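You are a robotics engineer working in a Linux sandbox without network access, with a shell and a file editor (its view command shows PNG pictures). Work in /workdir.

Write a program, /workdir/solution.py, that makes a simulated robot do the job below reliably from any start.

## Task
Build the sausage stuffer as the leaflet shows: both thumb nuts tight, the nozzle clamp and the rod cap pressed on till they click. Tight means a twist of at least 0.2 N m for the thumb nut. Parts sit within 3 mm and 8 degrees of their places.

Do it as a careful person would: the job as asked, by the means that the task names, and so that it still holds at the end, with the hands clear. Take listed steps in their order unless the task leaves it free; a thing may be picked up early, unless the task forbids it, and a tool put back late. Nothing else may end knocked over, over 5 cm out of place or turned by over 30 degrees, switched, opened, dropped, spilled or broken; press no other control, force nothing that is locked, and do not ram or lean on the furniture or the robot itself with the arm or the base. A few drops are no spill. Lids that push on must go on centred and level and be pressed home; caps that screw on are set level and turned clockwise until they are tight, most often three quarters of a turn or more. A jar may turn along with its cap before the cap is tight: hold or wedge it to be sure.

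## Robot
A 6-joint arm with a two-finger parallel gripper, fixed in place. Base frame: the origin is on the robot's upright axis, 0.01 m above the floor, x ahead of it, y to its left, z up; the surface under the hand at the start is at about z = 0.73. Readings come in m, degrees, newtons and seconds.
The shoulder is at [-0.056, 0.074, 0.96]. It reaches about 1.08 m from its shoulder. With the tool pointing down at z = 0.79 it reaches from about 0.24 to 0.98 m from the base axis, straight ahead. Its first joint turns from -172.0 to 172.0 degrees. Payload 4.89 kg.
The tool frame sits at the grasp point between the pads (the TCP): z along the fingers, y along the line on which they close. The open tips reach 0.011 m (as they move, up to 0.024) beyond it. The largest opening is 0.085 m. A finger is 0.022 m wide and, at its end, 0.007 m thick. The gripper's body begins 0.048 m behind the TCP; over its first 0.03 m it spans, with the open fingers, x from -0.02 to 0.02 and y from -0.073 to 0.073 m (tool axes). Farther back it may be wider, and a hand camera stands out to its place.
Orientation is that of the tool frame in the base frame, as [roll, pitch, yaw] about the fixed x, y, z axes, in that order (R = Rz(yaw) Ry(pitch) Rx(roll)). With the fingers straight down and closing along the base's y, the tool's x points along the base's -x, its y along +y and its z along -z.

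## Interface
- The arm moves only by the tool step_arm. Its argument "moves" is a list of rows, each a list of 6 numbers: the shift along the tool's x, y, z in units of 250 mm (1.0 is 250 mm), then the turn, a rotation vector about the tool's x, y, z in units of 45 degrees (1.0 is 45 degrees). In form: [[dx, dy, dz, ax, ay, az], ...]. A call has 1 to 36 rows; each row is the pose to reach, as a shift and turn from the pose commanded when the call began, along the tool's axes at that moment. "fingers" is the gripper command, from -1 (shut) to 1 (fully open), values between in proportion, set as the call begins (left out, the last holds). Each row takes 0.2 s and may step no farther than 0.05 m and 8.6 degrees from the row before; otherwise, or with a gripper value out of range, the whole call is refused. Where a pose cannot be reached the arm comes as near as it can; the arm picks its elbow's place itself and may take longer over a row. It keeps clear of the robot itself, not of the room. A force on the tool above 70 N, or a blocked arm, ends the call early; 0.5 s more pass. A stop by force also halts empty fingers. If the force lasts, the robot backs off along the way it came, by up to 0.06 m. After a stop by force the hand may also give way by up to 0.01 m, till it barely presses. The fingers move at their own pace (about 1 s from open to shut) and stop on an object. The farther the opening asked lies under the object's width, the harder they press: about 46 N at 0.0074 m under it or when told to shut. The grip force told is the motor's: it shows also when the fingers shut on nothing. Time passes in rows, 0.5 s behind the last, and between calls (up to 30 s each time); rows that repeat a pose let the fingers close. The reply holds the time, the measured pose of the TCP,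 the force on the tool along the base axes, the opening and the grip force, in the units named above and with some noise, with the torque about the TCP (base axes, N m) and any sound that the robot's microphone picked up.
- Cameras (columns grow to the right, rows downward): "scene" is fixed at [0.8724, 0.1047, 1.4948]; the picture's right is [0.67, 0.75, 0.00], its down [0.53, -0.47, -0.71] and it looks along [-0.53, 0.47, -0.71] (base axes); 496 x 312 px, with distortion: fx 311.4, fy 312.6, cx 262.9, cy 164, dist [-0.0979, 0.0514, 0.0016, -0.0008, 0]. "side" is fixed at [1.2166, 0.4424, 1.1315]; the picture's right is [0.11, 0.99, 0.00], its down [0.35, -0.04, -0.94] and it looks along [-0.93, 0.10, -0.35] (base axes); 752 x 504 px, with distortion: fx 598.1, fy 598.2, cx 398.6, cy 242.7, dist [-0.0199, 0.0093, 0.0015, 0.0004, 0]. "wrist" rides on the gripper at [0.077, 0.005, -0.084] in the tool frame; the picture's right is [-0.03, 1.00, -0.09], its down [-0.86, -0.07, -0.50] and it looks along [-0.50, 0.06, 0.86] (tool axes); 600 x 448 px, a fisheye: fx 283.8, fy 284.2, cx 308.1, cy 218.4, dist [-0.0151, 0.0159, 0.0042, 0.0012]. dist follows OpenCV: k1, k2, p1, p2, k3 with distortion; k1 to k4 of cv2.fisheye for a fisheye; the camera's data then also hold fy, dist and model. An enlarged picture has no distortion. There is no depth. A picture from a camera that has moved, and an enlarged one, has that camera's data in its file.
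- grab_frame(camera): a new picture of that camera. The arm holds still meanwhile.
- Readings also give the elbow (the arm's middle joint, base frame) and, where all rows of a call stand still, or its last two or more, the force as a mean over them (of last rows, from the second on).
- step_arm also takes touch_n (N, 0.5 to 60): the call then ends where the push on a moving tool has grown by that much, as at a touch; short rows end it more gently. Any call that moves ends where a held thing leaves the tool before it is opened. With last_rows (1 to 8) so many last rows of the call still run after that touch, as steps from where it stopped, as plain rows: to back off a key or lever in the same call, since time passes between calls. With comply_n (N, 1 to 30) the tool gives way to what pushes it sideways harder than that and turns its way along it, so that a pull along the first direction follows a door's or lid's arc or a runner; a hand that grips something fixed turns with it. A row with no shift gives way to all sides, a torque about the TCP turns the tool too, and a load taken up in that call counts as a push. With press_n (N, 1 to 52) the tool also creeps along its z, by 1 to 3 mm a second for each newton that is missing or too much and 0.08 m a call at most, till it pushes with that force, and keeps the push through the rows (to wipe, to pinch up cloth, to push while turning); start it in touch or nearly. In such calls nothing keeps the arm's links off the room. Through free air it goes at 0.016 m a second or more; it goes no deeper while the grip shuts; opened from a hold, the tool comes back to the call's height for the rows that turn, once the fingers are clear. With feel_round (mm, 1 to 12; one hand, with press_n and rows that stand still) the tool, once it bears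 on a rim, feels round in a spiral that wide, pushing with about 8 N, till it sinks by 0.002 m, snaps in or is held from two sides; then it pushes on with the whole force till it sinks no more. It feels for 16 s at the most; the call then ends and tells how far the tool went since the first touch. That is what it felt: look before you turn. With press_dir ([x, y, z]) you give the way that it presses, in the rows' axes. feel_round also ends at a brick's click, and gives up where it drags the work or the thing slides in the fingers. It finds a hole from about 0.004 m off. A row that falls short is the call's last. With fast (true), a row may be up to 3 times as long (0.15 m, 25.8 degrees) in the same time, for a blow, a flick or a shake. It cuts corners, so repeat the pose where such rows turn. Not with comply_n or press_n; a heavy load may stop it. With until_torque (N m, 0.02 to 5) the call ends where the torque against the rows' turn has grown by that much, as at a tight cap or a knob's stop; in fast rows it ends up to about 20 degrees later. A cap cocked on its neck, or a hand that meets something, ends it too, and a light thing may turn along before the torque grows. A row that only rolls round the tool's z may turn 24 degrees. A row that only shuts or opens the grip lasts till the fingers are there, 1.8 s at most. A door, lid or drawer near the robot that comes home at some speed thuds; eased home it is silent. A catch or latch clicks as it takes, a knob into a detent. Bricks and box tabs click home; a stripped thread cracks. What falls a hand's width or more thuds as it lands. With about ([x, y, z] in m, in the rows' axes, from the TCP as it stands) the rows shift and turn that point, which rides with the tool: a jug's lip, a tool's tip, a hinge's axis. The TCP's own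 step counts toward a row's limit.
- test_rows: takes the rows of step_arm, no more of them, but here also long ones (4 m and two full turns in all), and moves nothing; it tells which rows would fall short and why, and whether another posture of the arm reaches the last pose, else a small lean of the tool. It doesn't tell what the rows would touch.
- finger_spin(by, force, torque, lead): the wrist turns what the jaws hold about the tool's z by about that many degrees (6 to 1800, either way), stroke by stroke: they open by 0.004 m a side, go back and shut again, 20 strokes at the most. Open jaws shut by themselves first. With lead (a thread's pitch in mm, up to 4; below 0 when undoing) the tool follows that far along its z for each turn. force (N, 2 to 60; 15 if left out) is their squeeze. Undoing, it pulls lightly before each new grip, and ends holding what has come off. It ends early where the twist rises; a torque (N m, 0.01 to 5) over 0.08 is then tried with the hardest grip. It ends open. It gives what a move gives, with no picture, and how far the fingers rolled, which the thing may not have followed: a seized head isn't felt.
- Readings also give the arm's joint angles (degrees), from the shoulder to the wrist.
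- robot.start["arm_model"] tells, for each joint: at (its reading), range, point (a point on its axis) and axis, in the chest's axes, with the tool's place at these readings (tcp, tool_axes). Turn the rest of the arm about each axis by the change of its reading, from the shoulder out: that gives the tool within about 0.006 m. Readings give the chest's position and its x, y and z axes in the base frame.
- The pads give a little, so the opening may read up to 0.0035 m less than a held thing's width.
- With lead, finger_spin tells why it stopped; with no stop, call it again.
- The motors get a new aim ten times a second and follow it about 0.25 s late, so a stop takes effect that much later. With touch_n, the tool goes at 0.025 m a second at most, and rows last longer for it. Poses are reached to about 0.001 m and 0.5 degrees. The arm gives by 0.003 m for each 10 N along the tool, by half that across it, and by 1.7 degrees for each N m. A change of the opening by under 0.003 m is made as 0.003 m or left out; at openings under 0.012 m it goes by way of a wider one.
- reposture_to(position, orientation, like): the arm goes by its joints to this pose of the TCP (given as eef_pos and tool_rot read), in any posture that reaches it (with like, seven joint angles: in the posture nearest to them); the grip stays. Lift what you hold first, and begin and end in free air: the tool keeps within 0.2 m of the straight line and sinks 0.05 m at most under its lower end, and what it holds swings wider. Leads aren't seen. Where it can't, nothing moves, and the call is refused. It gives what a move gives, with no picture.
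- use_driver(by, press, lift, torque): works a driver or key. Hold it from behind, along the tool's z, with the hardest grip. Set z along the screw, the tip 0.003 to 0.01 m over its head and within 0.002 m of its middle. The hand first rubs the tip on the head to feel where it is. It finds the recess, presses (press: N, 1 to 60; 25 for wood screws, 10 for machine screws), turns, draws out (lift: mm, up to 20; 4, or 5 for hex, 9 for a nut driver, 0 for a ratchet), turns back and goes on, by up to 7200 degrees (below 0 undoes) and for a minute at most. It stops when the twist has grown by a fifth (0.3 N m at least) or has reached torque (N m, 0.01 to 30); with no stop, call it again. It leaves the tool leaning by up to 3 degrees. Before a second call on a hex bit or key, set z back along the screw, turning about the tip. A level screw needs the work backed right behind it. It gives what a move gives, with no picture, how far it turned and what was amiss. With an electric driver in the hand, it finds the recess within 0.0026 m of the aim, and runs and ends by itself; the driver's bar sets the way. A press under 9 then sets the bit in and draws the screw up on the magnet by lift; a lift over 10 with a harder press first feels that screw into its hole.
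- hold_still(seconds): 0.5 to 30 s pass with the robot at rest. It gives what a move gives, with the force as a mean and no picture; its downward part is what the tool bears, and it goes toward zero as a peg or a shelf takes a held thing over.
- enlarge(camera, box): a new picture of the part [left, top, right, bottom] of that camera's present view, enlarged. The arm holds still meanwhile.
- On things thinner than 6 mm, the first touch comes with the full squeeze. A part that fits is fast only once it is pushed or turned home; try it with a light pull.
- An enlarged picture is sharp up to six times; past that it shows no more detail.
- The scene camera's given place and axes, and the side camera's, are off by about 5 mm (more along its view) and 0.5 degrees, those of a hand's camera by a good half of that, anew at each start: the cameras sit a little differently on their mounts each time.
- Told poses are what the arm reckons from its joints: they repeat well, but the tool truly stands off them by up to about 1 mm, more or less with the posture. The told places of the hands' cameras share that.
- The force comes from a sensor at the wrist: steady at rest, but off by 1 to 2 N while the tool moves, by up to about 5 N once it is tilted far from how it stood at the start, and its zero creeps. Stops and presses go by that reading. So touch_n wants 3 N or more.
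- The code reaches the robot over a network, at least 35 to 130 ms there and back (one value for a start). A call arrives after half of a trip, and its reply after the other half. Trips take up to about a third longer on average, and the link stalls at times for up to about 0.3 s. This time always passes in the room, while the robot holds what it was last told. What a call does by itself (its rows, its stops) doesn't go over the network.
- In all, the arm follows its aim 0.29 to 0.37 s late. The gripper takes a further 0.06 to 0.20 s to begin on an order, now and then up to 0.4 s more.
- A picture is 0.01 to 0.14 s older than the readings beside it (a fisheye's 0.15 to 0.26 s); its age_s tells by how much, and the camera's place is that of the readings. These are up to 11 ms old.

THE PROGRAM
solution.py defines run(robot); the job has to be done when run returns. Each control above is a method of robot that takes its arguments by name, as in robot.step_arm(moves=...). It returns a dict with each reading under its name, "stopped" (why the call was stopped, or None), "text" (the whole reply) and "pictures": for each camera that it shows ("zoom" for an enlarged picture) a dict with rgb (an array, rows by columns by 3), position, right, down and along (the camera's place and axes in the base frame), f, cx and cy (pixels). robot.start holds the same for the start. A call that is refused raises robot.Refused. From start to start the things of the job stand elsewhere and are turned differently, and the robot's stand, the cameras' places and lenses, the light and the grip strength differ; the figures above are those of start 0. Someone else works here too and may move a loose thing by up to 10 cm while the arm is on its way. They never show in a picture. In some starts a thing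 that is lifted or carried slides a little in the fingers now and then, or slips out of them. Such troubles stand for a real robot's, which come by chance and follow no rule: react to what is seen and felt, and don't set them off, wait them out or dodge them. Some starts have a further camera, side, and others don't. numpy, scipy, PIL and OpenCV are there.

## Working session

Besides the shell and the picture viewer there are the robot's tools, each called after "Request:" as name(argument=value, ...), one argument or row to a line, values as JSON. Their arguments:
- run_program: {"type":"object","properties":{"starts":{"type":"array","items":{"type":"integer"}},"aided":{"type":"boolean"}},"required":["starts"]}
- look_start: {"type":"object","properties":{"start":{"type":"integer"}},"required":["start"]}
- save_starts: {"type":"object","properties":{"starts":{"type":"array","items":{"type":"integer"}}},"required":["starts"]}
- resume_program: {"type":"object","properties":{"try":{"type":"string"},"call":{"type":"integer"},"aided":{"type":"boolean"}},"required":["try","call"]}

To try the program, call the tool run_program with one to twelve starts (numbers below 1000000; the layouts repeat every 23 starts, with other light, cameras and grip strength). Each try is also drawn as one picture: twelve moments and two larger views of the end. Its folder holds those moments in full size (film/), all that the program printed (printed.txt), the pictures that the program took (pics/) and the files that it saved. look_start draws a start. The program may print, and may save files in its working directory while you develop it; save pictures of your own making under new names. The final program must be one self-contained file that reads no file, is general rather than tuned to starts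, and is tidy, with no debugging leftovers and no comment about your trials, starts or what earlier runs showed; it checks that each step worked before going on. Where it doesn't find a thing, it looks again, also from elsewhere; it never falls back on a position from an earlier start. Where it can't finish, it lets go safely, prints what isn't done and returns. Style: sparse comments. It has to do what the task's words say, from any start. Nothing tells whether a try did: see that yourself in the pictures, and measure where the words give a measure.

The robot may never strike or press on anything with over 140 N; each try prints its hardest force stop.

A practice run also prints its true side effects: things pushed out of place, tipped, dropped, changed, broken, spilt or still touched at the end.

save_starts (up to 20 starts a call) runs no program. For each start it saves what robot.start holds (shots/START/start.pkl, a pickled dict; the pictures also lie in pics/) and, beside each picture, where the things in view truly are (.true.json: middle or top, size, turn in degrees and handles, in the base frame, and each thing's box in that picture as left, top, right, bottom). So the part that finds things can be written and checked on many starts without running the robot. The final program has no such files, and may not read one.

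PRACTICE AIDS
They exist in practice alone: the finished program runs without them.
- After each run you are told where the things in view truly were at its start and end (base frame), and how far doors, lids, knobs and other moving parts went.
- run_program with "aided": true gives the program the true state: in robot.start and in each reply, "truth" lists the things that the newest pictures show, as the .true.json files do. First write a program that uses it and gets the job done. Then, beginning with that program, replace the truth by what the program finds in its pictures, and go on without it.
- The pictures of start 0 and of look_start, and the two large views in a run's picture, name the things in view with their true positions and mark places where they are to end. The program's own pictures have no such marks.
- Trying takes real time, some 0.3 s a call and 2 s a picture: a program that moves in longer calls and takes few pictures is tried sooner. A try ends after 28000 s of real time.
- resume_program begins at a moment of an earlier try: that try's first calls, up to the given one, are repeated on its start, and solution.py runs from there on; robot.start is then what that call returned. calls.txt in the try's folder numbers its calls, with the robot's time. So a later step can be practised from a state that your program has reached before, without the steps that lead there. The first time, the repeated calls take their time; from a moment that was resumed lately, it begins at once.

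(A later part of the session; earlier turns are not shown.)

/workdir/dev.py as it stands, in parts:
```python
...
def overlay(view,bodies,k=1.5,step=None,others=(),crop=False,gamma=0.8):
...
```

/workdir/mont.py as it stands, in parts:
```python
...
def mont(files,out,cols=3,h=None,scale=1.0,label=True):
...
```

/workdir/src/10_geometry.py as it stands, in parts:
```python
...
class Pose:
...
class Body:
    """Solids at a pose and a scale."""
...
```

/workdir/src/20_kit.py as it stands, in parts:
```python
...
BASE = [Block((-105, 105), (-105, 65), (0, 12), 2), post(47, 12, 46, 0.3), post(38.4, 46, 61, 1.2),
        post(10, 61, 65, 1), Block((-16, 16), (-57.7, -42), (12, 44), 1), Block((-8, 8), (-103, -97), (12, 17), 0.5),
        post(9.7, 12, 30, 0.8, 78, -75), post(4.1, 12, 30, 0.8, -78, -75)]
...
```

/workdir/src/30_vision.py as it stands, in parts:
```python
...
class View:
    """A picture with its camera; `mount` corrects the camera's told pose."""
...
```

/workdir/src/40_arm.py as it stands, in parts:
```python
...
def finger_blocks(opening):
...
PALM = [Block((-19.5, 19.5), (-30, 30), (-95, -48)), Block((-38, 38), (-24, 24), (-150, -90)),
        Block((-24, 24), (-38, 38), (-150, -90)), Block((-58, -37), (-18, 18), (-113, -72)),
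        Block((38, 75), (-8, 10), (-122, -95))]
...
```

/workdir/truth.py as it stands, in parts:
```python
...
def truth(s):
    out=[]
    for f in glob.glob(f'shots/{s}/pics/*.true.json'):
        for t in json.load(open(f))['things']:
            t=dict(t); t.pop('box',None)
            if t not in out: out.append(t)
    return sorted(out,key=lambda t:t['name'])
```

```bash
cd /workdir && cat src/40_arm.py && cat x_survey.py && cat dev.py build.py truth.py mont.py
```

```text
# ---------------------------------------------------------------- the arm

class Trouble(Exception):
    """A step went wrong; it may be tried again."""


OPEN = 85.0


def tip_depth(opening):
    """How far the fingertips reach beyond the TCP."""
    return np.sqrt(57.5 ** 2 - (opening / 2 - 5.7) ** 2) - 33


def finger_blocks(opening):
    h, tip = opening / 2, tip_depth(opening)
    sizes = [(11, h, h + 7.5, -37.5, 0), (8, h, h + 14, -45, -5), (19.5, h, h + 18, -56, -39),
             (14.5, h, h + 34, -58, -42), (19.5, min(h, 24), min(h + 50, 76), -75, -56),
             (19.5, 20, 66 + h / 4, -110, -75)]
    return [Block((-x, x), (side * y0, side * y1), (tip + z0, tip + z1))
            for x, y0, y1, z0, z1 in sizes for side in (-1, 1)]


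PALM = [Block((-19.5, 19.5), (-30, 30), (-95, -48)), Block((-38, 38), (-24, 24), (-150, -90)),
        Block((-24, 24), (-38, 38), (-150, -90)), Block((-58, -37), (-18, 18), (-113, -72)),
        Block((38, 75), (-8, 10), (-122, -95))]


def pointing(yaw, tilt=0.0):
    """Tool down, camera facing `yaw`, fingers leaning that way by `tilt`."""
    return turn(Z, yaw) @ turn(Y, -tilt) @ np.diag([-1.0, 1, -1])


class Posture:
    """Joint angles and links of the arm for one tool pose."""

    def __init__(self, arm, pose):
        z = pose.axis
        wrist = pose.p - arm.hand_length * z
        v = wrist - arm.origin
        self.pan = heading(v) - np.degrees(np.arcsin(min(1, arm.side_step / norm(v[:2]))))
        ahead, left = turn(Z, self.pan).T[:2]
        back = unit(np.cross(left, z))
        knuckle = wrist + arm.wrist_length * back
        r, h = (knuckle - arm.origin) @ ahead, (knuckle - arm.origin)[2]
        a, b = arm.upper, arm.fore
        bend = np.arccos(np.clip((r * r + h * h - a * a - b * b) / (2 * a * b), -1, 1))
        lean = np.arctan2(r, h) - np.arctan2(b * np.sin(bend), a + b * np.cos(bend))
        zero = np.cross(z, back)
        self.roll = np.degrees(np.arctan2(np.cross(zero, pose.R[:, 1]) @ z, zero @ pose.R[:, 1]))
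        self.lean, self.bend, self.flex = np.degrees(lean), np.degrees(bend), angle(z, left)
        self.pitch = self.lean + self.bend + np.degrees(np.arctan2(-back[2], -back @ ahead))
        self.margin = min(self.lean + 13, self.bend - 14, 152 - self.bend, self.flex - 20, 160 - self.flex,
                          171 - abs(self.roll), 225 - self.pitch)
        elbow = arm.origin + a * (np.sin(lean) * ahead + np.cos(lean) * Z)
        self.links = [(wrist + 100 * z, wrist - 15 * z), (wrist - 15 * back, knuckle + 15 * back),
                      (knuckle, knuckle - 145 * left), (knuckle - 127 * left, elbow)]


class Arm:
    def __init__(self, robot):
        self.robot = robot
        self.read(robot.start)
        self.aim = self.pose
        self.opening = self.width
        self.sounds = ""
        model = robot.start["arm_model"]
        joints, axes = 1000 * np.array(model["point"]), np.array(model["axis"])
        self.origin = joints[0] + 1000 * np.array(robot.start["chest position"])
        self.upper = norm(np.cross(joints[3] - joints[1], axes[1]))
        self.fore = norm(np.cross(joints[4] - joints[3], axes[1]))
        self.side_step = (joints[5] - joints[0]) @ axes[1]
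        self.wrist_length = (joints[5] - joints[6]) @ axes[5]
        self.hand_length = (1000 * np.array(model["tcp"]) - joints[5]) @ axes[6]
        self.lens = View(robot.start["pictures"]["wrist"])
        self.bracket = self.pose.inv @ self.lens.told
        self.mount = Pose()

    def read(self, reply):
        self.reply = reply
        self.pose = Pose(1000 * np.array(reply["eef_pos"]),
                         Rotation.from_euler("xyz", reply["tool_rot"], degrees=True).as_matrix())
        self.width = 1000 * reply["gripper_width"]
        self.force = np.array(reply.get("mean force", reply["contact_force"]), float)

    @property
    def camera(self):
        return self.bracket @ self.mount

    def blocks(self, opening):
        return finger_blocks(opening) + PALM + [Block((-17, 17), (-17, 17), (-28, 3), at=self.bracket)]

    def rows(self, poses):
        steps = [self.aim.inv @ pose for pose in poses]
        return [[*map(float, s.p / 250), *map(float, turn_vector(s.R) / 45)] for s in steps]

    def step(self, poses, **options):
        """One call of the arm; tells whether it went all the way."""
        self.read(self.robot.step_arm(moves=self.rows(poses), **options))
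        whole = not self.reply["stopped"] and "out of reach" not in self.reply["text"]
        self.aim = poses[-1] if whole and "press_n" not in options else self.pose
        return whole

    def line(self, goal, stride=45.0, start=None):
        start = start or self.aim
        distance, degrees = start.gap(goal)
        count = int(max(distance / stride, degrees / 8)) + 1
        return [start.toward(goal, (k + 1) / count) for k in range(count)]

    def follow(self, path, rest=0, **options):
        path = path + path[-1:] * rest
        while path:
            count = 1
            while count < min(36, len(path)) and self.aim.gap(path[count])[1] < 100:
                count += 1
            if not self.step(path[:count], **options):
                return False
            path = path[count:]
        return True

    def go(self, path, rest=0):
        if not self.follow(path, rest):
            raise Trouble("the arm was stopped on its way")
        distance, degrees = self.aim.gap(self.pose)
        if distance > 8 or degrees > 3:
            self.aim = self.pose
            raise Trouble("the arm did not arrive")

    def grip(self, opening, rows=3):
        self.opening = float(np.clip(opening, 0, OPEN))
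        self.step([self.aim] * rows, fingers=2 * self.opening / OPEN - 1)

    def sweep(self, a, b):
        """Poses from a to b on an arc about the first joint, with the last joint kept in range."""
        ends = []
        for pose in (a, b):
            v = pose.p - self.origin
            bearing = heading(v)
            lean = pose.axis @ turn(Z, bearing)
            ends.append(np.array([norm(v[:2]), bearing, v[2], Posture(self, pose).roll, *lean]))

        def between(share):
            radius, bearing, height, roll, *lean = ends[0] + share * (ends[1] - ends[0])
            R = turn(Z, bearing)
            pose = Pose(self.origin + R @ [radius, 0, height], R @ swing(-Z, unit(lean)) @ pointing(0))
            return Pose(pose.p, pose.R @ turn(Z, roll - Posture(self, pose).roll))

        count = int(max(norm(b.p - a.p) / 45, abs(ends[1][3] - ends[0][3]) / 30)) + 1
        while True:
            path = [between((k + 1) / count) for k in range(count)]
            excess = np.max([np.divide(p.gap(q), (48, 7.4)) for p, q in zip([a] + path, path)])
            if excess <= 1:
                return path
            count = int(count * excess) + 1

    def in_reach(self, path):
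        sparse = path[::-max(2, len(path) // 30 + 1)][::-1]
        try:
            return "fall short" not in self.robot.test_rows(moves=self.rows(sparse))["text"]
        except self.robot.Refused:
            return True

    def picture(self, centre, radius):
        """An enlarged picture of a ball of space from the hand's camera, or None if out of its view."""
        lens = self.lens
        lens.pose = self.pose @ self.camera
        sight = unit(centre - lens.pose.p)
        uv = lens.project(centre + radius * spokes(3, 1) @ swing(Z, sight).T)
        lo, hi = np.maximum(uv.min(0), 0).astype(int), np.minimum(uv.max(0), lens.size).astype(int)
        if angle(sight, lens.pose.axis) > 50 or (hi - lo).min() < 12:
            return None
        data = self.robot.enlarge(camera="wrist", box=[*map(int, lo), *map(int, hi)])["pictures"]["zoom"]
        view = View(data, self.mount)
        view.tool = view.told @ self.bracket.inv
        view.screens = [Body(finger_blocks(self.width) + PALM[:1], view.tool)]
        return view


import pickle, time
def red_spots(robot):
    cells = grid(1100, 10) + [0, 0, 745]
    maps = []
    for name in ("scene", "side"):
        if name in robot.start["pictures"]:
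            view = View(robot.start["pictures"][name])
            uv = view.project(cells).reshape(221, 221, 2)
            maps.append(cv2.blur(looks("red", view.sample(uv)) * view.inside(uv), (15, 15)))
    m = maps[0].ravel() * (norm(cells[:, :2], axis=1) < 1000)
    return cells[m.argmax()], m.max()

def run(robot):
    import sys; sys.stdout = open("log.txt", "w", buffering=1)
    t0 = time.time(); arm = Arm(robot); D = []
    def keep(tag, v):
        if v is not None: D.append(dict(tag=tag, cam=v.data, tool=(v.tool.p, v.tool.R), w=arm.width, q=arm.reply['joint angles']))
        return v
    def stand(target, yaw, tilt, dist, side=0, up=15):
        R = pointing(yaw, tilt)
        goal = Pose(target - dist * R @ turn(X, side) @ turn(Y, -up) @ Z - R @ arm.camera.p, R)
        q = Posture(arm, goal); path = arm.sweep(arm.aim, goal)
        if q.margin < 0 or not arm.in_reach(path):
            print('skip', target, yaw, tilt, q.margin, q.lean, q.bend, q.roll); return False
        arm.go(path, rest=5)
        print(np.round(arm.pose.p - goal.p, 1), np.round(turn_vector(arm.pose.R @ goal.R.T), 2), arm.reply['joint angles'])
        return True
    c, sc = red_spots(robot); print(c, sc)
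    yaw = heading(c - arm.origin)
    stand(c, yaw, 0, 380); v = keep('find', arm.picture(c, 190))
    best = []
    sh = grid(60, 4)
    for a in range(0, 360, 4):
        b = Body(BASE, Pose([c[0], c[1], 742], turn(Z, a)), 0.96)
        s = scan(b, 'red', [v], sh, 4); best.append((s.max(), a, sh[s.argmax()]))
    best.sort(key=lambda b: -b[0]); print(best[:6], time.time() - t0)
    base = Body(BASE, Pose([c[0], c[1], 742], turn(Z, best[0][1])) + best[0][2], 0.96)
    base = fit(base, [v], (6, 4, 3, 2, 1), tilt=0); print(base.pose.p, support(base, [v]))
    by = heading(base.pose.R[:, 1]); B = base.world([0, -20, 40]); V = []
    for dy, tilt in ((-135, 0), (-60, 30), (-60, 0), (0, -15), (0, 35), (30, 0), (70, 30), (110, 0)):
        if stand(B, by + dy, tilt, 350):
            V.append(keep('base', arm.picture(B, 135))); keep('base2', arm.picture(base.world([0, -40, 45]), 60))
    keep('pads', arm.picture(arm.pose.p, 50))
    base, arm.mount = fit(base, V, (6, 4, 3, 2, 1.2, 0.8, 0.6, 0.6), tilt=0.3, grow=0.05, mount=Pose())
    print('BASE', base.pose.p, turn_vector(base.pose.R), base.scale, arm.mount.p, turn_vector(arm.mount.R), support(base, V), time.time() - t0)
    for x, y in ((-300, -110), (-250, 30), (-100, -110), (80, -130), (200, 0), (330, -20), (300, -150)):
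        T = base.world([x, y, 0]); T[2] = base.pose.p[2]
        for yaw, tilt in ((0, 0), (0, 15), (0, -15), (0, 30)):
            if stand(T, heading(T - arm.origin) + yaw, tilt, 400):
                for d in (-130, 130): keep('survey', arm.picture(T + d * arm.pose.R[:, 1], 165))
                break
    pickle.dump(dict(views=D, base=(base.pose.p, base.pose.R, base.scale), mount=(arm.mount.p, arm.mount.R)), open('views.pkl', 'wb'))
    print(time.time() - t0)
import glob,pickle,sys,time
for _f in sorted(glob.glob('/workdir/src/*.py')): exec(compile(open(_f).read(),_f,'exec'))
from mont import mont
np.set_printoptions(precision=2,suppress=True,linewidth=160)
def overlay(view,bodies,k=1.5,step=None,others=(),crop=False,gamma=0.8):
    im=(255*(view.rgb[...,::-1]/255.)**gamma).astype('uint8')
    im=cv2.resize(im,None,fx=k,fy=k,interpolation=cv2.INTER_CUBIC); U=[]
    for b in bodies:
        P,T,rim=b.outline(view.pose.p,step or 6*view.grain(b.pose.p))
        s=view.sees(P,others)
        for u,r in zip((view.project(P[s])+.5)*k-.5,rim[s]):
            cv2.circle(im,(int(u[0]*16),int(u[1]*16)),12,(255,255,0) if r else (0,255,0),-1,cv2.LINE_AA,4); U.append(u)
    if crop and U:
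        U=np.array(U);c=(U.min(0)+U.max(0))/2;h=(U.max(0)-U.min(0)).max()*0.6+8
        im=cv2.resize(cv2.getRectSubPix(im,(int(2*h),int(2*h)),tuple(map(float,c))),(crop,crop),interpolation=cv2.INTER_AREA)
    elif crop: im=cv2.resize(im,(crop,crop))
    return im
def dimfit(make,dims,pose,views,scale=1.0,free='xyz',mount=None,reaches=(2,1.5,1,.7,.5,.4,.4),fixed=(),loose=0.3,prior=1.0):
    """fit named dims + pose (+ mount) + per view shift"""
    names=[k for k in dims if k not in fixed]; dims=dict(dims); d0=dict(dims); nv=len(views); shifts=np.zeros((nv,3))
    for reach in reaches:
        rows=[];res=[];W=[]
        for i,v in enumerate(views):
            if mount is not None: v.pose=v.told@mount
            b=Body(make(**dims),pose+shifts[i],scale); step=4*v.grain(pose.p)
            P,T,rim=b.outline(v.pose.p,step); s=v.sees(P); P,T,rim=P[s],T[s],rim[s]
            if len(P)<5: continue
            g,o,w=match_edges(v,P,T,max(reach,1.5*v.grain(pose.p)))
            J=np.zeros((len(P),len(names)+12+3*nv))
            from scipy.spatial import cKDTree
            for j,n in enumerate(names):
                P2,T2,_=Body(make(**{**dims,n:dims[n]+0.01}),pose+shifts[i],scale).outline(v.pose.p,step)
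                dd,ii=cKDTree(P2).query(P); J[:,j]=np.where(dd<0.04,((P2[ii]-P)*g).sum(1)/0.01,0)
            m=len(names)
            J[:,m:m+3]=g; J[:,m+3:m+6]=np.cross(P-pose.p,g)
            J[:,m+6:m+9]=-g@v.pose.R; J[:,m+9:m+12]=-np.cross(P-v.pose.p,g)@v.pose.R
            J[:,m+12+3*i:m+15+3*i]=g
            rows.append(J);res.append(o);W.append(w*np.where(rim,1,.5)/(1+(o/(0.4*reach))**2)/(0.3**2+v.grain(pose.p)**2))
        J=np.vstack(rows);o=np.concatenate(res);w=np.concatenate(W)
        sig=np.r_[[prior]*m,[100 if c in free else 1e-5 for c in 'xyz'],[1 if c in free else 1e-7 for c in 'abc'],[5 if mount is not None else 1e-5]*3,[.02 if mount is not None else 1e-7]*3,[loose]*(3*nv)]
        cur=np.r_[[dims[n]-d0[n] for n in names],np.zeros(12),shifts.ravel()]
        x=np.linalg.solve(J.T@(J*w[:,None])+np.diag(1/sig**2),J.T@(w*o)-cur/sig**2)
        for j,n in enumerate(names): dims[n]+=x[j]
        pose=Pose(pose.p+x[m:m+3],spin(x[m+3:m+6])@pose.R)
        if mount is not None: mount=mount@Pose(x[m+6:m+9],spin(x[m+9:m+12]))
        shifts+=x[m+12:].reshape(-1,3)
    return {k:round(float(v),2) for k,v in dims.items()},pose,mount,shifts,np.sqrt((w*o*o).sum()/w.sum())
import glob,sys
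extra=sys.argv[1:]
open('solution.py','w').write(''.join(open(f).read() for f in sorted(glob.glob('src/*.py'))+extra))
import json,glob,pickle
def truth(s):
    out=[]
    for f in glob.glob(f'shots/{s}/pics/*.true.json'):
        for t in json.load(open(f))['things']:
            t=dict(t); t.pop('box',None)
            if t not in out: out.append(t)
    return sorted(out,key=lambda t:t['name'])
import sys,cv2,numpy as np
def mont(files,out,cols=3,h=None,scale=1.0,label=True):
    ims=[cv2.imread(f) if isinstance(f,str) else f for f in files]
    if h: ims=[cv2.resize(i,(int(i.shape[1]*h/i.shape[0]),h),interpolation=cv2.INTER_CUBIC if h>i.shape[0] else cv2.INTER_AREA) for i in ims]
    H=max(i.shape[0] for i in ims);W=max(i.shape[1] for i in ims)
    rows=(len(ims)+cols-1)//cols
    M=np.zeros((rows*H,cols*W,3),np.uint8)
    for k,i in enumerate(ims):
        i=i.copy()
        if label and isinstance(files[k],str): cv2.putText(i,files[k].split('/')[-1][:-4],(3,14),0,0.5,(0,255,255),1)
        M[k//cols*H:k//cols*H+i.shape[0],k%cols*W:k%cols*W+i.shape[1]]=i
    cv2.imwrite(out,M)
if __name__=='__main__':
    mont(sys.argv[4:],sys.argv[1],int(sys.argv[2]),int(sys.argv[3]) or None)
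```

```bash
cd /workdir && ls v runs/009_start2 runs/009_start2/pics | head -120; cat runs/009_start2/log.txt | head -40
```

```text
runs/009_start2:
calls.txt
film
film.png
log.txt
pics
printed.txt
solution.py
views.pkl

runs/009_start2/pics:
000_scene.json
000_scene.png
000_side.json
000_side.png
000_wrist.json
000_wrist.png
003_zoom.json
003_zoom.png
007_zoom.json
007_zoom.png
008_zoom.json
008_zoom.png
011_zoom.json
011_zoom.png
012_zoom.json
012_zoom.png
016_zoom.json
016_zoom.png
017_zoom.json
017_zoom.png
020_zoom.json
020_zoom.png
021_zoom.json
021_zoom.png
025_zoom.json
025_zoom.png
026_zoom.json
026_zoom.png
029_zoom.json
029_zoom.png
030_zoom.json
030_zoom.png
034_zoom.json
034_zoom.png
035_zoom.json
035_zoom.png
038_zoom.json
038_zoom.png
039_zoom.json
039_zoom.png
040_zoom.json
040_zoom.png
045_zoom.json
045_zoom.png
046_zoom.json
046_zoom.png
050_zoom.json
050_zoom.png
051_zoom.json
051_zoom.png
054_zoom.json
054_zoom.png
055_zoom.json
055_zoom.png
059_zoom.json
059_zoom.png
060_zoom.json
060_zoom.png
063_zoom.json
063_zoom.png
064_zoom.json
064_zoom.png
068_zoom.json
068_zoom.png
069_zoom.json
069_zoom.png
072_zoom.json
072_zoom.png
073_zoom.json
073_zoom.png

v:
a.png
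all_scene.png
all_side.png
all_wrist.png
b.png
[510. 510. 745.] 0.32040417
[-0.2  0.3 -0.1] [-0.07  0.07 -0.27] [36.9, 22.8, 0.0, 79.1, 101.8, 90.0, -11.4]
[(np.float64(0.3356677246170449), 4, array([-36.,  24.,  -0.])), (np.float64(0.32650624056739636), 8, array([-36.,  28.,  -0.])), (np.float64(0.2892334659974196), 0, array([-36.,  24.,  -0.])), (np.float64(0.2850712727546261), 12, array([-40.,  24.,  -0.])), (np.float64(0.25071901819306663), 356, array([-32.,  24.,  -0.])), (np.float64(0.2237699130721045), 276, array([-40.,  28.,  -0.]))] 3.8336708545684814
[474.92179608 537.9469861  738.99750914] 0.651295452874797
[-0.6  0.2  0.2] [-0.22  0.05  0.18] [40.6, 23.3, 0.0, 77.7, 100.9, 90.1, 79.7]
[-0.7  0.2 -0. ] [-0.06  0.08 -0.02] [42.2, -0.2, 0.0, 126.4, 156.0, 93.2, 5.7]
[-1.1 -0.2 -0.2] [-0.   -0.    0.18] [39.7, 21.7, 0.0, 80.1, 101.8, 90.0, 3.8]
[-0.6 -0.3  0.1] [-0.09 -0.11  0.11] [47.4, 36.4, 0.0, 57.2, 83.5, 101.3, -47.5]
[-0.3  0.5  0.4] [-0.21  0.06  0.14] [11.5, 7.0, 0.0, 115.3, 126.1, 55.4, -83.1]
[-0.6 -0.2  0.3] [ 0.08  0.06 -0.12] [38.7, 22.7, 0.0, 78.6, 101.4, 89.9, -86.9]
[-0.9  0.6  0.1] [ 0.17 -0.04 -0.12] [24.8, 47.1, 0.0, 43.7, 66.8, 71.4, -144.9]
[-0.   0.1 -0.1] [-0.04  0.09 -0.12] [39.4, 24.6, 0.0, 76.1, 100.6, 90.0, -166.3]
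BASE [478.71783879 536.76405645 741.63058497] [-0.17144396 -0.22613217  5.53398979] 0.9539851242546231 [0.8643851  1.47774495 0.47370729] [-0.14544301 -0.68532451 -0.04106411] 0.46171956057013547 33.39459228515625
skip [203.97763692 404.71406495 741.63058497] 70.40072534270081 0 -0.6829332165026614 -13.682933216502661 116.40900929375454 -19.41725238621326
skip [203.97763692 404.71406495 741.63058497] 70.40072534270081 15 -24.1816935115543 -37.1816935115543 135.92430249278948 -29.69918497674991
[-0.2  0.1 -0.1] [ 0.03 -0.22  0.05] [56.3, 6.7, 0.0, 95.5, 87.7, 93.8, -13.7]
[-0.4  0.1  0. ] [-0.32 -0.    0.24] [57.6, 6.8, 0.0, 97.2, 103.7, 90.2, -14.3]
[-0.6 -0.   0.2] [-0.3   0.11  0.28] [36.7, 2.3, 0.0, 102.1, 104.1, 90.2, -15.4]
[-0.4  0.3  0.3] [0.   0.   0.09] [27.5, 18.4, 0.0, 82.8, 101.3, 90.0, -12.4]
[-0.8  0.4 -0.4] [ 0.13 -0.15  0.03] [32.7, 43.9, 0.0, 43.2, 87.2, 90.0, -9.7]
skip [793.90303601 548.13468288 741.63058497] 36.75771310809807 0 -14.0 67.305653915938 0.0 -8.684902198631585
[-0.6 -0.3  0.1] [ 0.1   0.2  -0.01] [26.4, 36.9, 0.0, 62.5, 114.0, 87.1, -10.0]
[-0.7  0.1  0. ] [-0.17 -0.1   0.13] [21.0, 45.8, 0.0, 39.8, 85.6, 90.2, -9.6]
55.66051459312439
```

View /workdir/start0/pics/000_side.png

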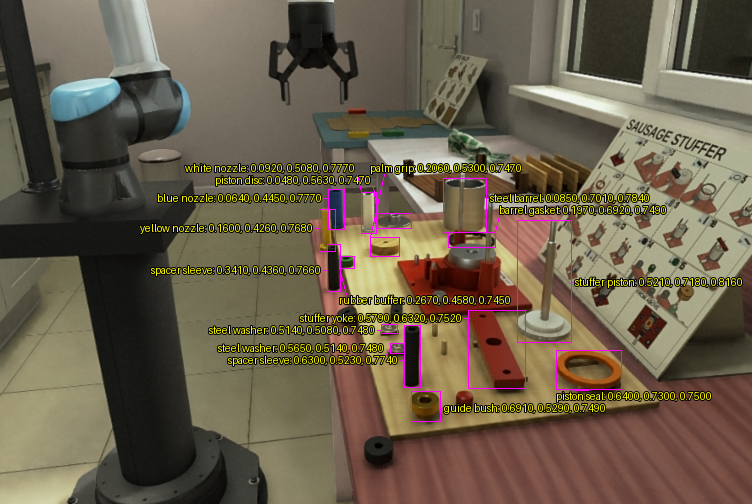

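```bash
cd /workdir && cat >> dev.py <<'EOF'
def load(s,tags=None,run=None):
    run=run or ('runs/008_start0' if s==0 else f'runs/009_start{s}')
    d=pickle.load(open(run+'/views.pkl','rb')); mount=Pose(*d['mount']); out=[]
    for e in d['views']:
        if tags and e['tag'] not in tags: continue
        v=View(e['cam'],mount); v.tool=Pose(*e['tool']); v.tag=e['tag']; v.q=e['q']
        v.screens=[Body(finger_blocks(e['w'])+PALM[:1],v.tool)]; out.append(v)
    return out,Body(BASE,Pose(*d['base'][:2]),d['base'][2]),mount
EOF
cat > t.py <<'EOF'
from dev import *
V,b,m=load(2,['base'])
mont([overlay(v,[b],k=1.1) for v in V[:6]],'v/a.png',3)
EOF
python3 t.py
```

```text
(no output)
```

View /workdir/v/a.png

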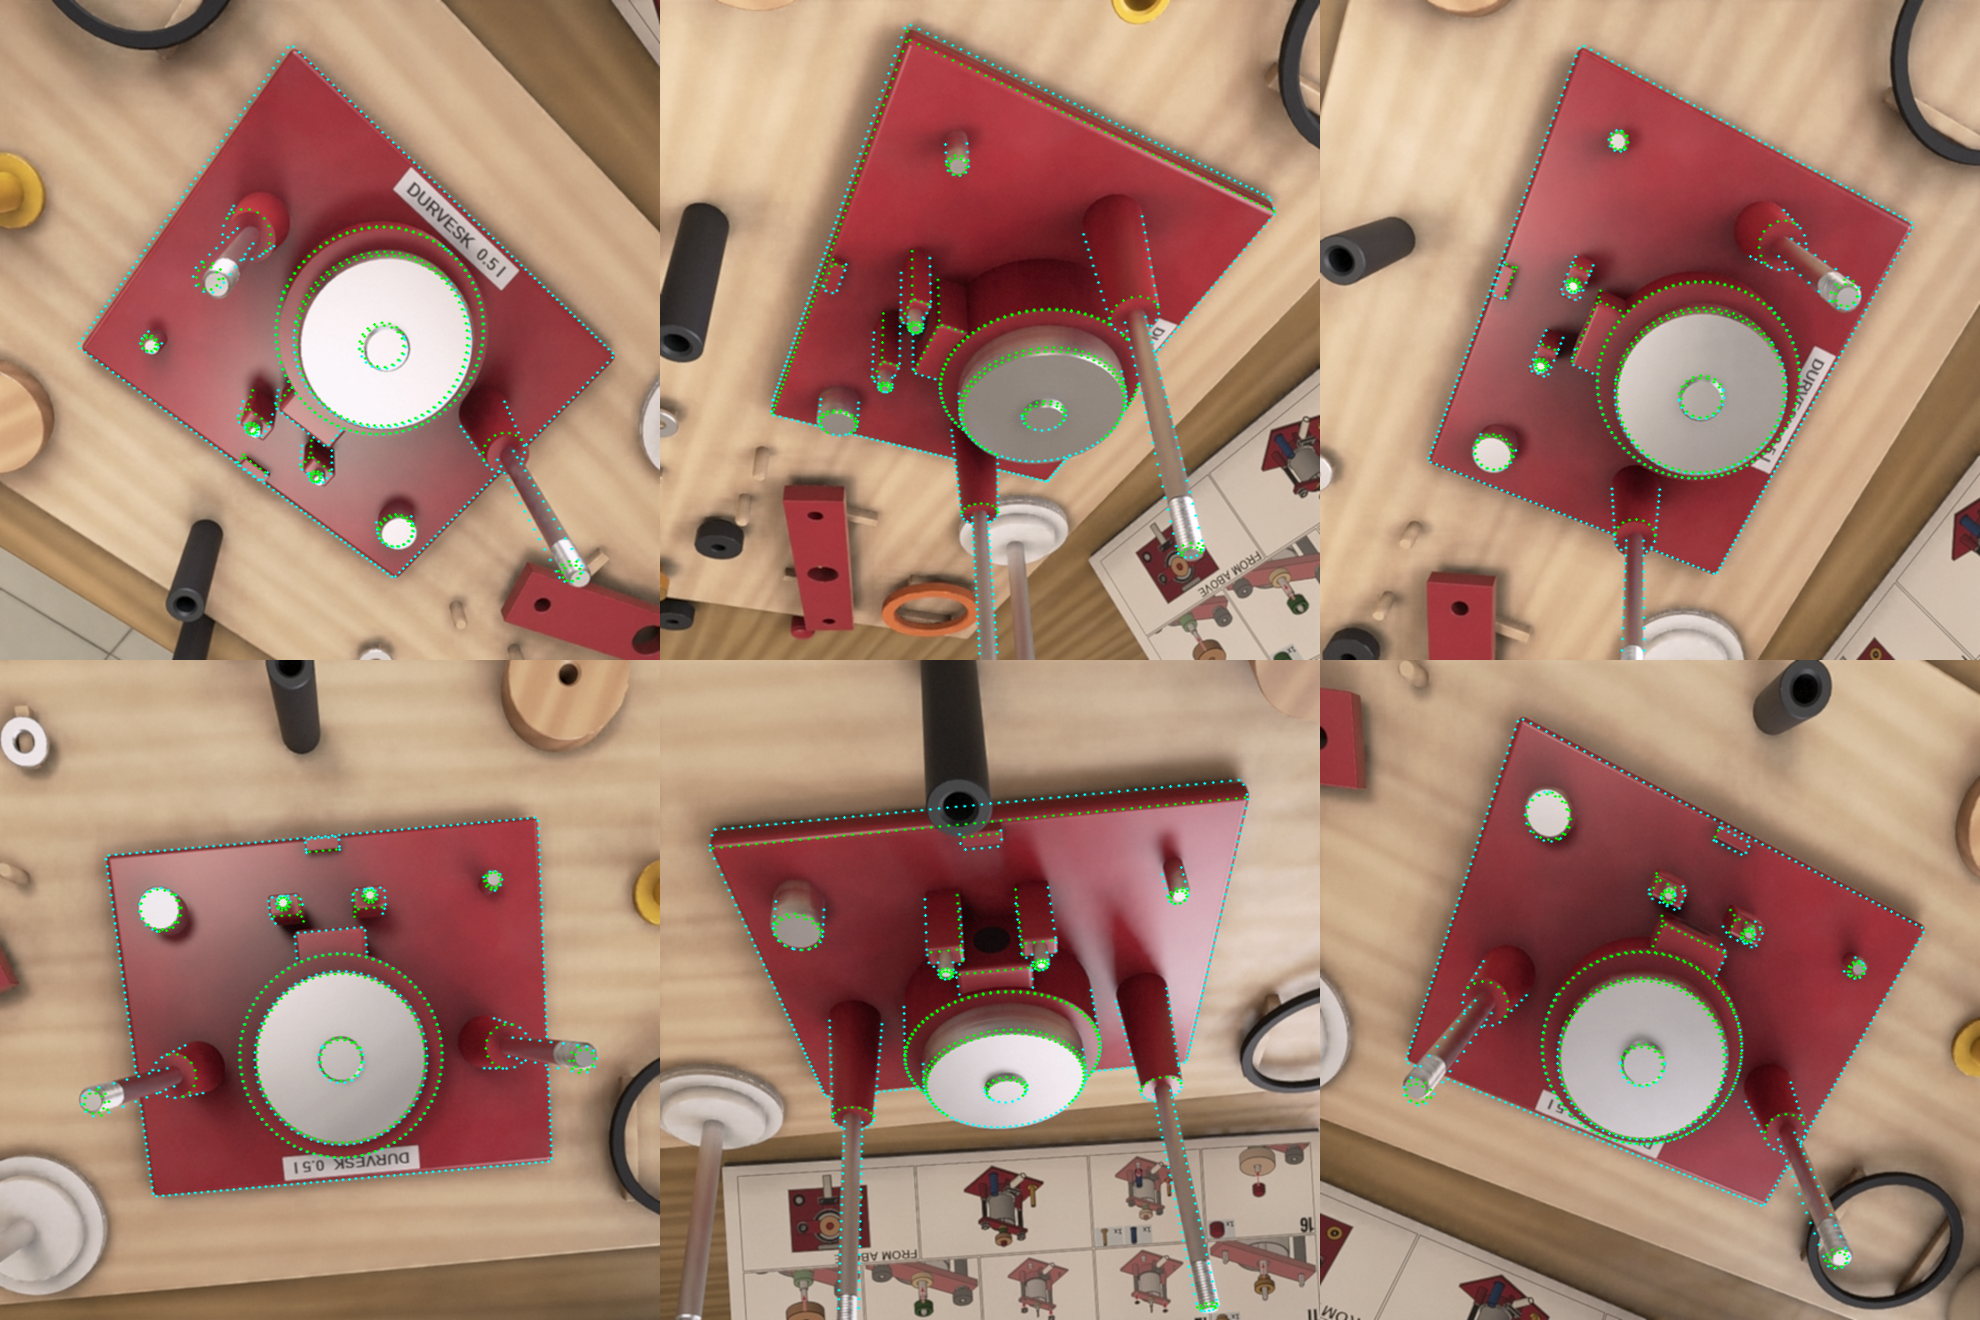

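```bash
cd /workdir && cat m_base.py; cat > t.py <<'EOF'
from dev import *
V,b,m=load(7,['base2'])
mont([overlay(v,[b],k=1.6,step=1.5) for v in (V[1],V[4])]+[overlay(v,[],k=1.6,gamma=.6) for v in (V[1],V[4])],'v/a.png',2)
EOF
python3 t.py; python3 -c "
from truth import *
for s in range(8):
    print(s,[(t['name'][-6:],t['size']) for t in truth(s) if t['name'] in ('stuffer piston','stuffer yoke','steel barrel')])
print(truth(0)[0])
"
```

```text
from dev import *
D=pickle.load(open('views0.pkl','rb'))
def post(r,z0,z1,c,x=0,y=0): return Lathe([(0,z0),(r,z0),(r,z1,c),(0,z1)],x,y)
def make(**d):
    g=type('o',(),d)
    S=[Block((-g.px,g.px),(g.py0,g.py1),(g.pz0,g.pz)),post(g.hr,g.pz,g.hz,.3),post(g.br,g.hz,g.bz,g.bc),post(g.nr,g.bz,g.nz,g.nc),
       Block((-g.ox,g.ox),(g.oy,-40),(g.pz,g.oz)),Block((-g.rx,g.rx),(g.ry0,g.ry1),(g.pz,g.rz)),
       post(g.g1,g.pz,g.gz,g.gc,g.gx,g.gy),post(g.g2,g.pz,g.gz,g.gc,-g.gx,g.gy)]
    for s in(-1,1):
        S+=[Lathe([(0,g.pz),(g.c0,g.pz),(g.c1,g.cz),(0,g.cz)],s*g.tx),post(g.tr,g.cz,g.tz,g.tc,s*g.tx),
            Block((s*g.sx0,s*g.sx1),(g.sy0,g.sy1),(g.pz,g.sz)),post(g.ir,g.sz,g.iz,g.ic,s*g.ix,g.iy)]
    return S
dims=dict(px=99.1,py0=-99.5,py1=62,pz0=0,pz=11.3,hr=44,hz=42.5,br=36.5,bz=55.5,bc=1.2,nr=9.5,nz=60.2,nc=1,ox=15.1,oy=-54.6,oz=41.7,rx=7.6,ry0=-97.8,ry1=-92.4,rz=15.8,
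 g1=9.6,g2=3.5,gz=28,gc=1,gx=74.9,gy=-71.8,c0=11.5,c1=8.3,cz=67,tx=68.7,tr=3.8,tz=170.8,tc=.8,sx0=11.3,sx1=25.1,sy0=-70.5,sy1=-62,sz=43.4,ir=3,iz=51.5,ic=.8,ix=18.3,iy=-66.5)
if __name__=='__main__':
    V=[View(D[i]['cam']) for i in range(16)]
    pose=Pose([373.9,650.6,739],turn(Z,4.35));mount=Pose([.2,1.3,-1.3],spin(np.radians([-.21,-.23,-.17])))
    for k in range(2):
        dims,pose,mount,sh,rms=dimfit(make,dims,pose,V,free='xyzabc',mount=mount,fixed=('pz',),reaches=(3,2,1.5,1,.7,.5) if k==0 else (1,.7,.5,.5))
    print(dims,pose.p,turn_vector(pose.R),mount.p,turn_vector(mount.R),sh,rms,sep='\n')
    pickle.dump((mount.p,mount.R),open('mount0.pkl','wb'))
    mont([overlay(V[i],[Body(make(**dims),pose+sh[i])]) for i in (10,12,13,11)],'v/a.png',2)
0 [('barrel', [0.081, 0.081, 0.09]), ('piston', [0.071, 0.071, 0.155]), ('r yoke', [0.167, 0.034, 0.011])]
1 [('barrel', [0.081, 0.081, 0.091]), ('piston', [0.072, 0.072, 0.155]), ('r yoke', [0.168, 0.034, 0.011])]
2 [('barrel', [0.082, 0.082, 0.091]), ('piston', [0.072, 0.072, 0.157]), ('r yoke', [0.169, 0.035, 0.012])]
3 [('barrel', [0.083, 0.083, 0.093]), ('piston', [0.073, 0.073, 0.159]), ('r yoke', [0.172, 0.035, 0.012])]
4 [('barrel', [0.081, 0.081, 0.091]), ('piston', [0.072, 0.072, 0.155]), ('r yoke', [0.168, 0.034, 0.011])]
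5 [('barrel', [0.082, 0.082, 0.092]), ('piston', [0.073, 0.073, 0.157]), ('r yoke', [0.17, 0.035, 0.012])]
6 [('barrel', [0.08, 0.08, 0.089]), ('piston', [0.07, 0.07, 0.152]), ('r yoke', [0.164, 0.034, 0.011])]
7 [('barrel', [0.083, 0.083, 0.093]), ('piston', [0.073, 0.073, 0.159]), ('r yoke', [0.172, 0.035, 0.012])]
{'name': 'barrel gasket', 'centre': [0.197, 0.692, 0.749], 'size': [0.087, 0.087, 0.006], 'yaw': 5.0, 'tilt': 0, 'foot_top_z': [0.746, 0.752]}
```

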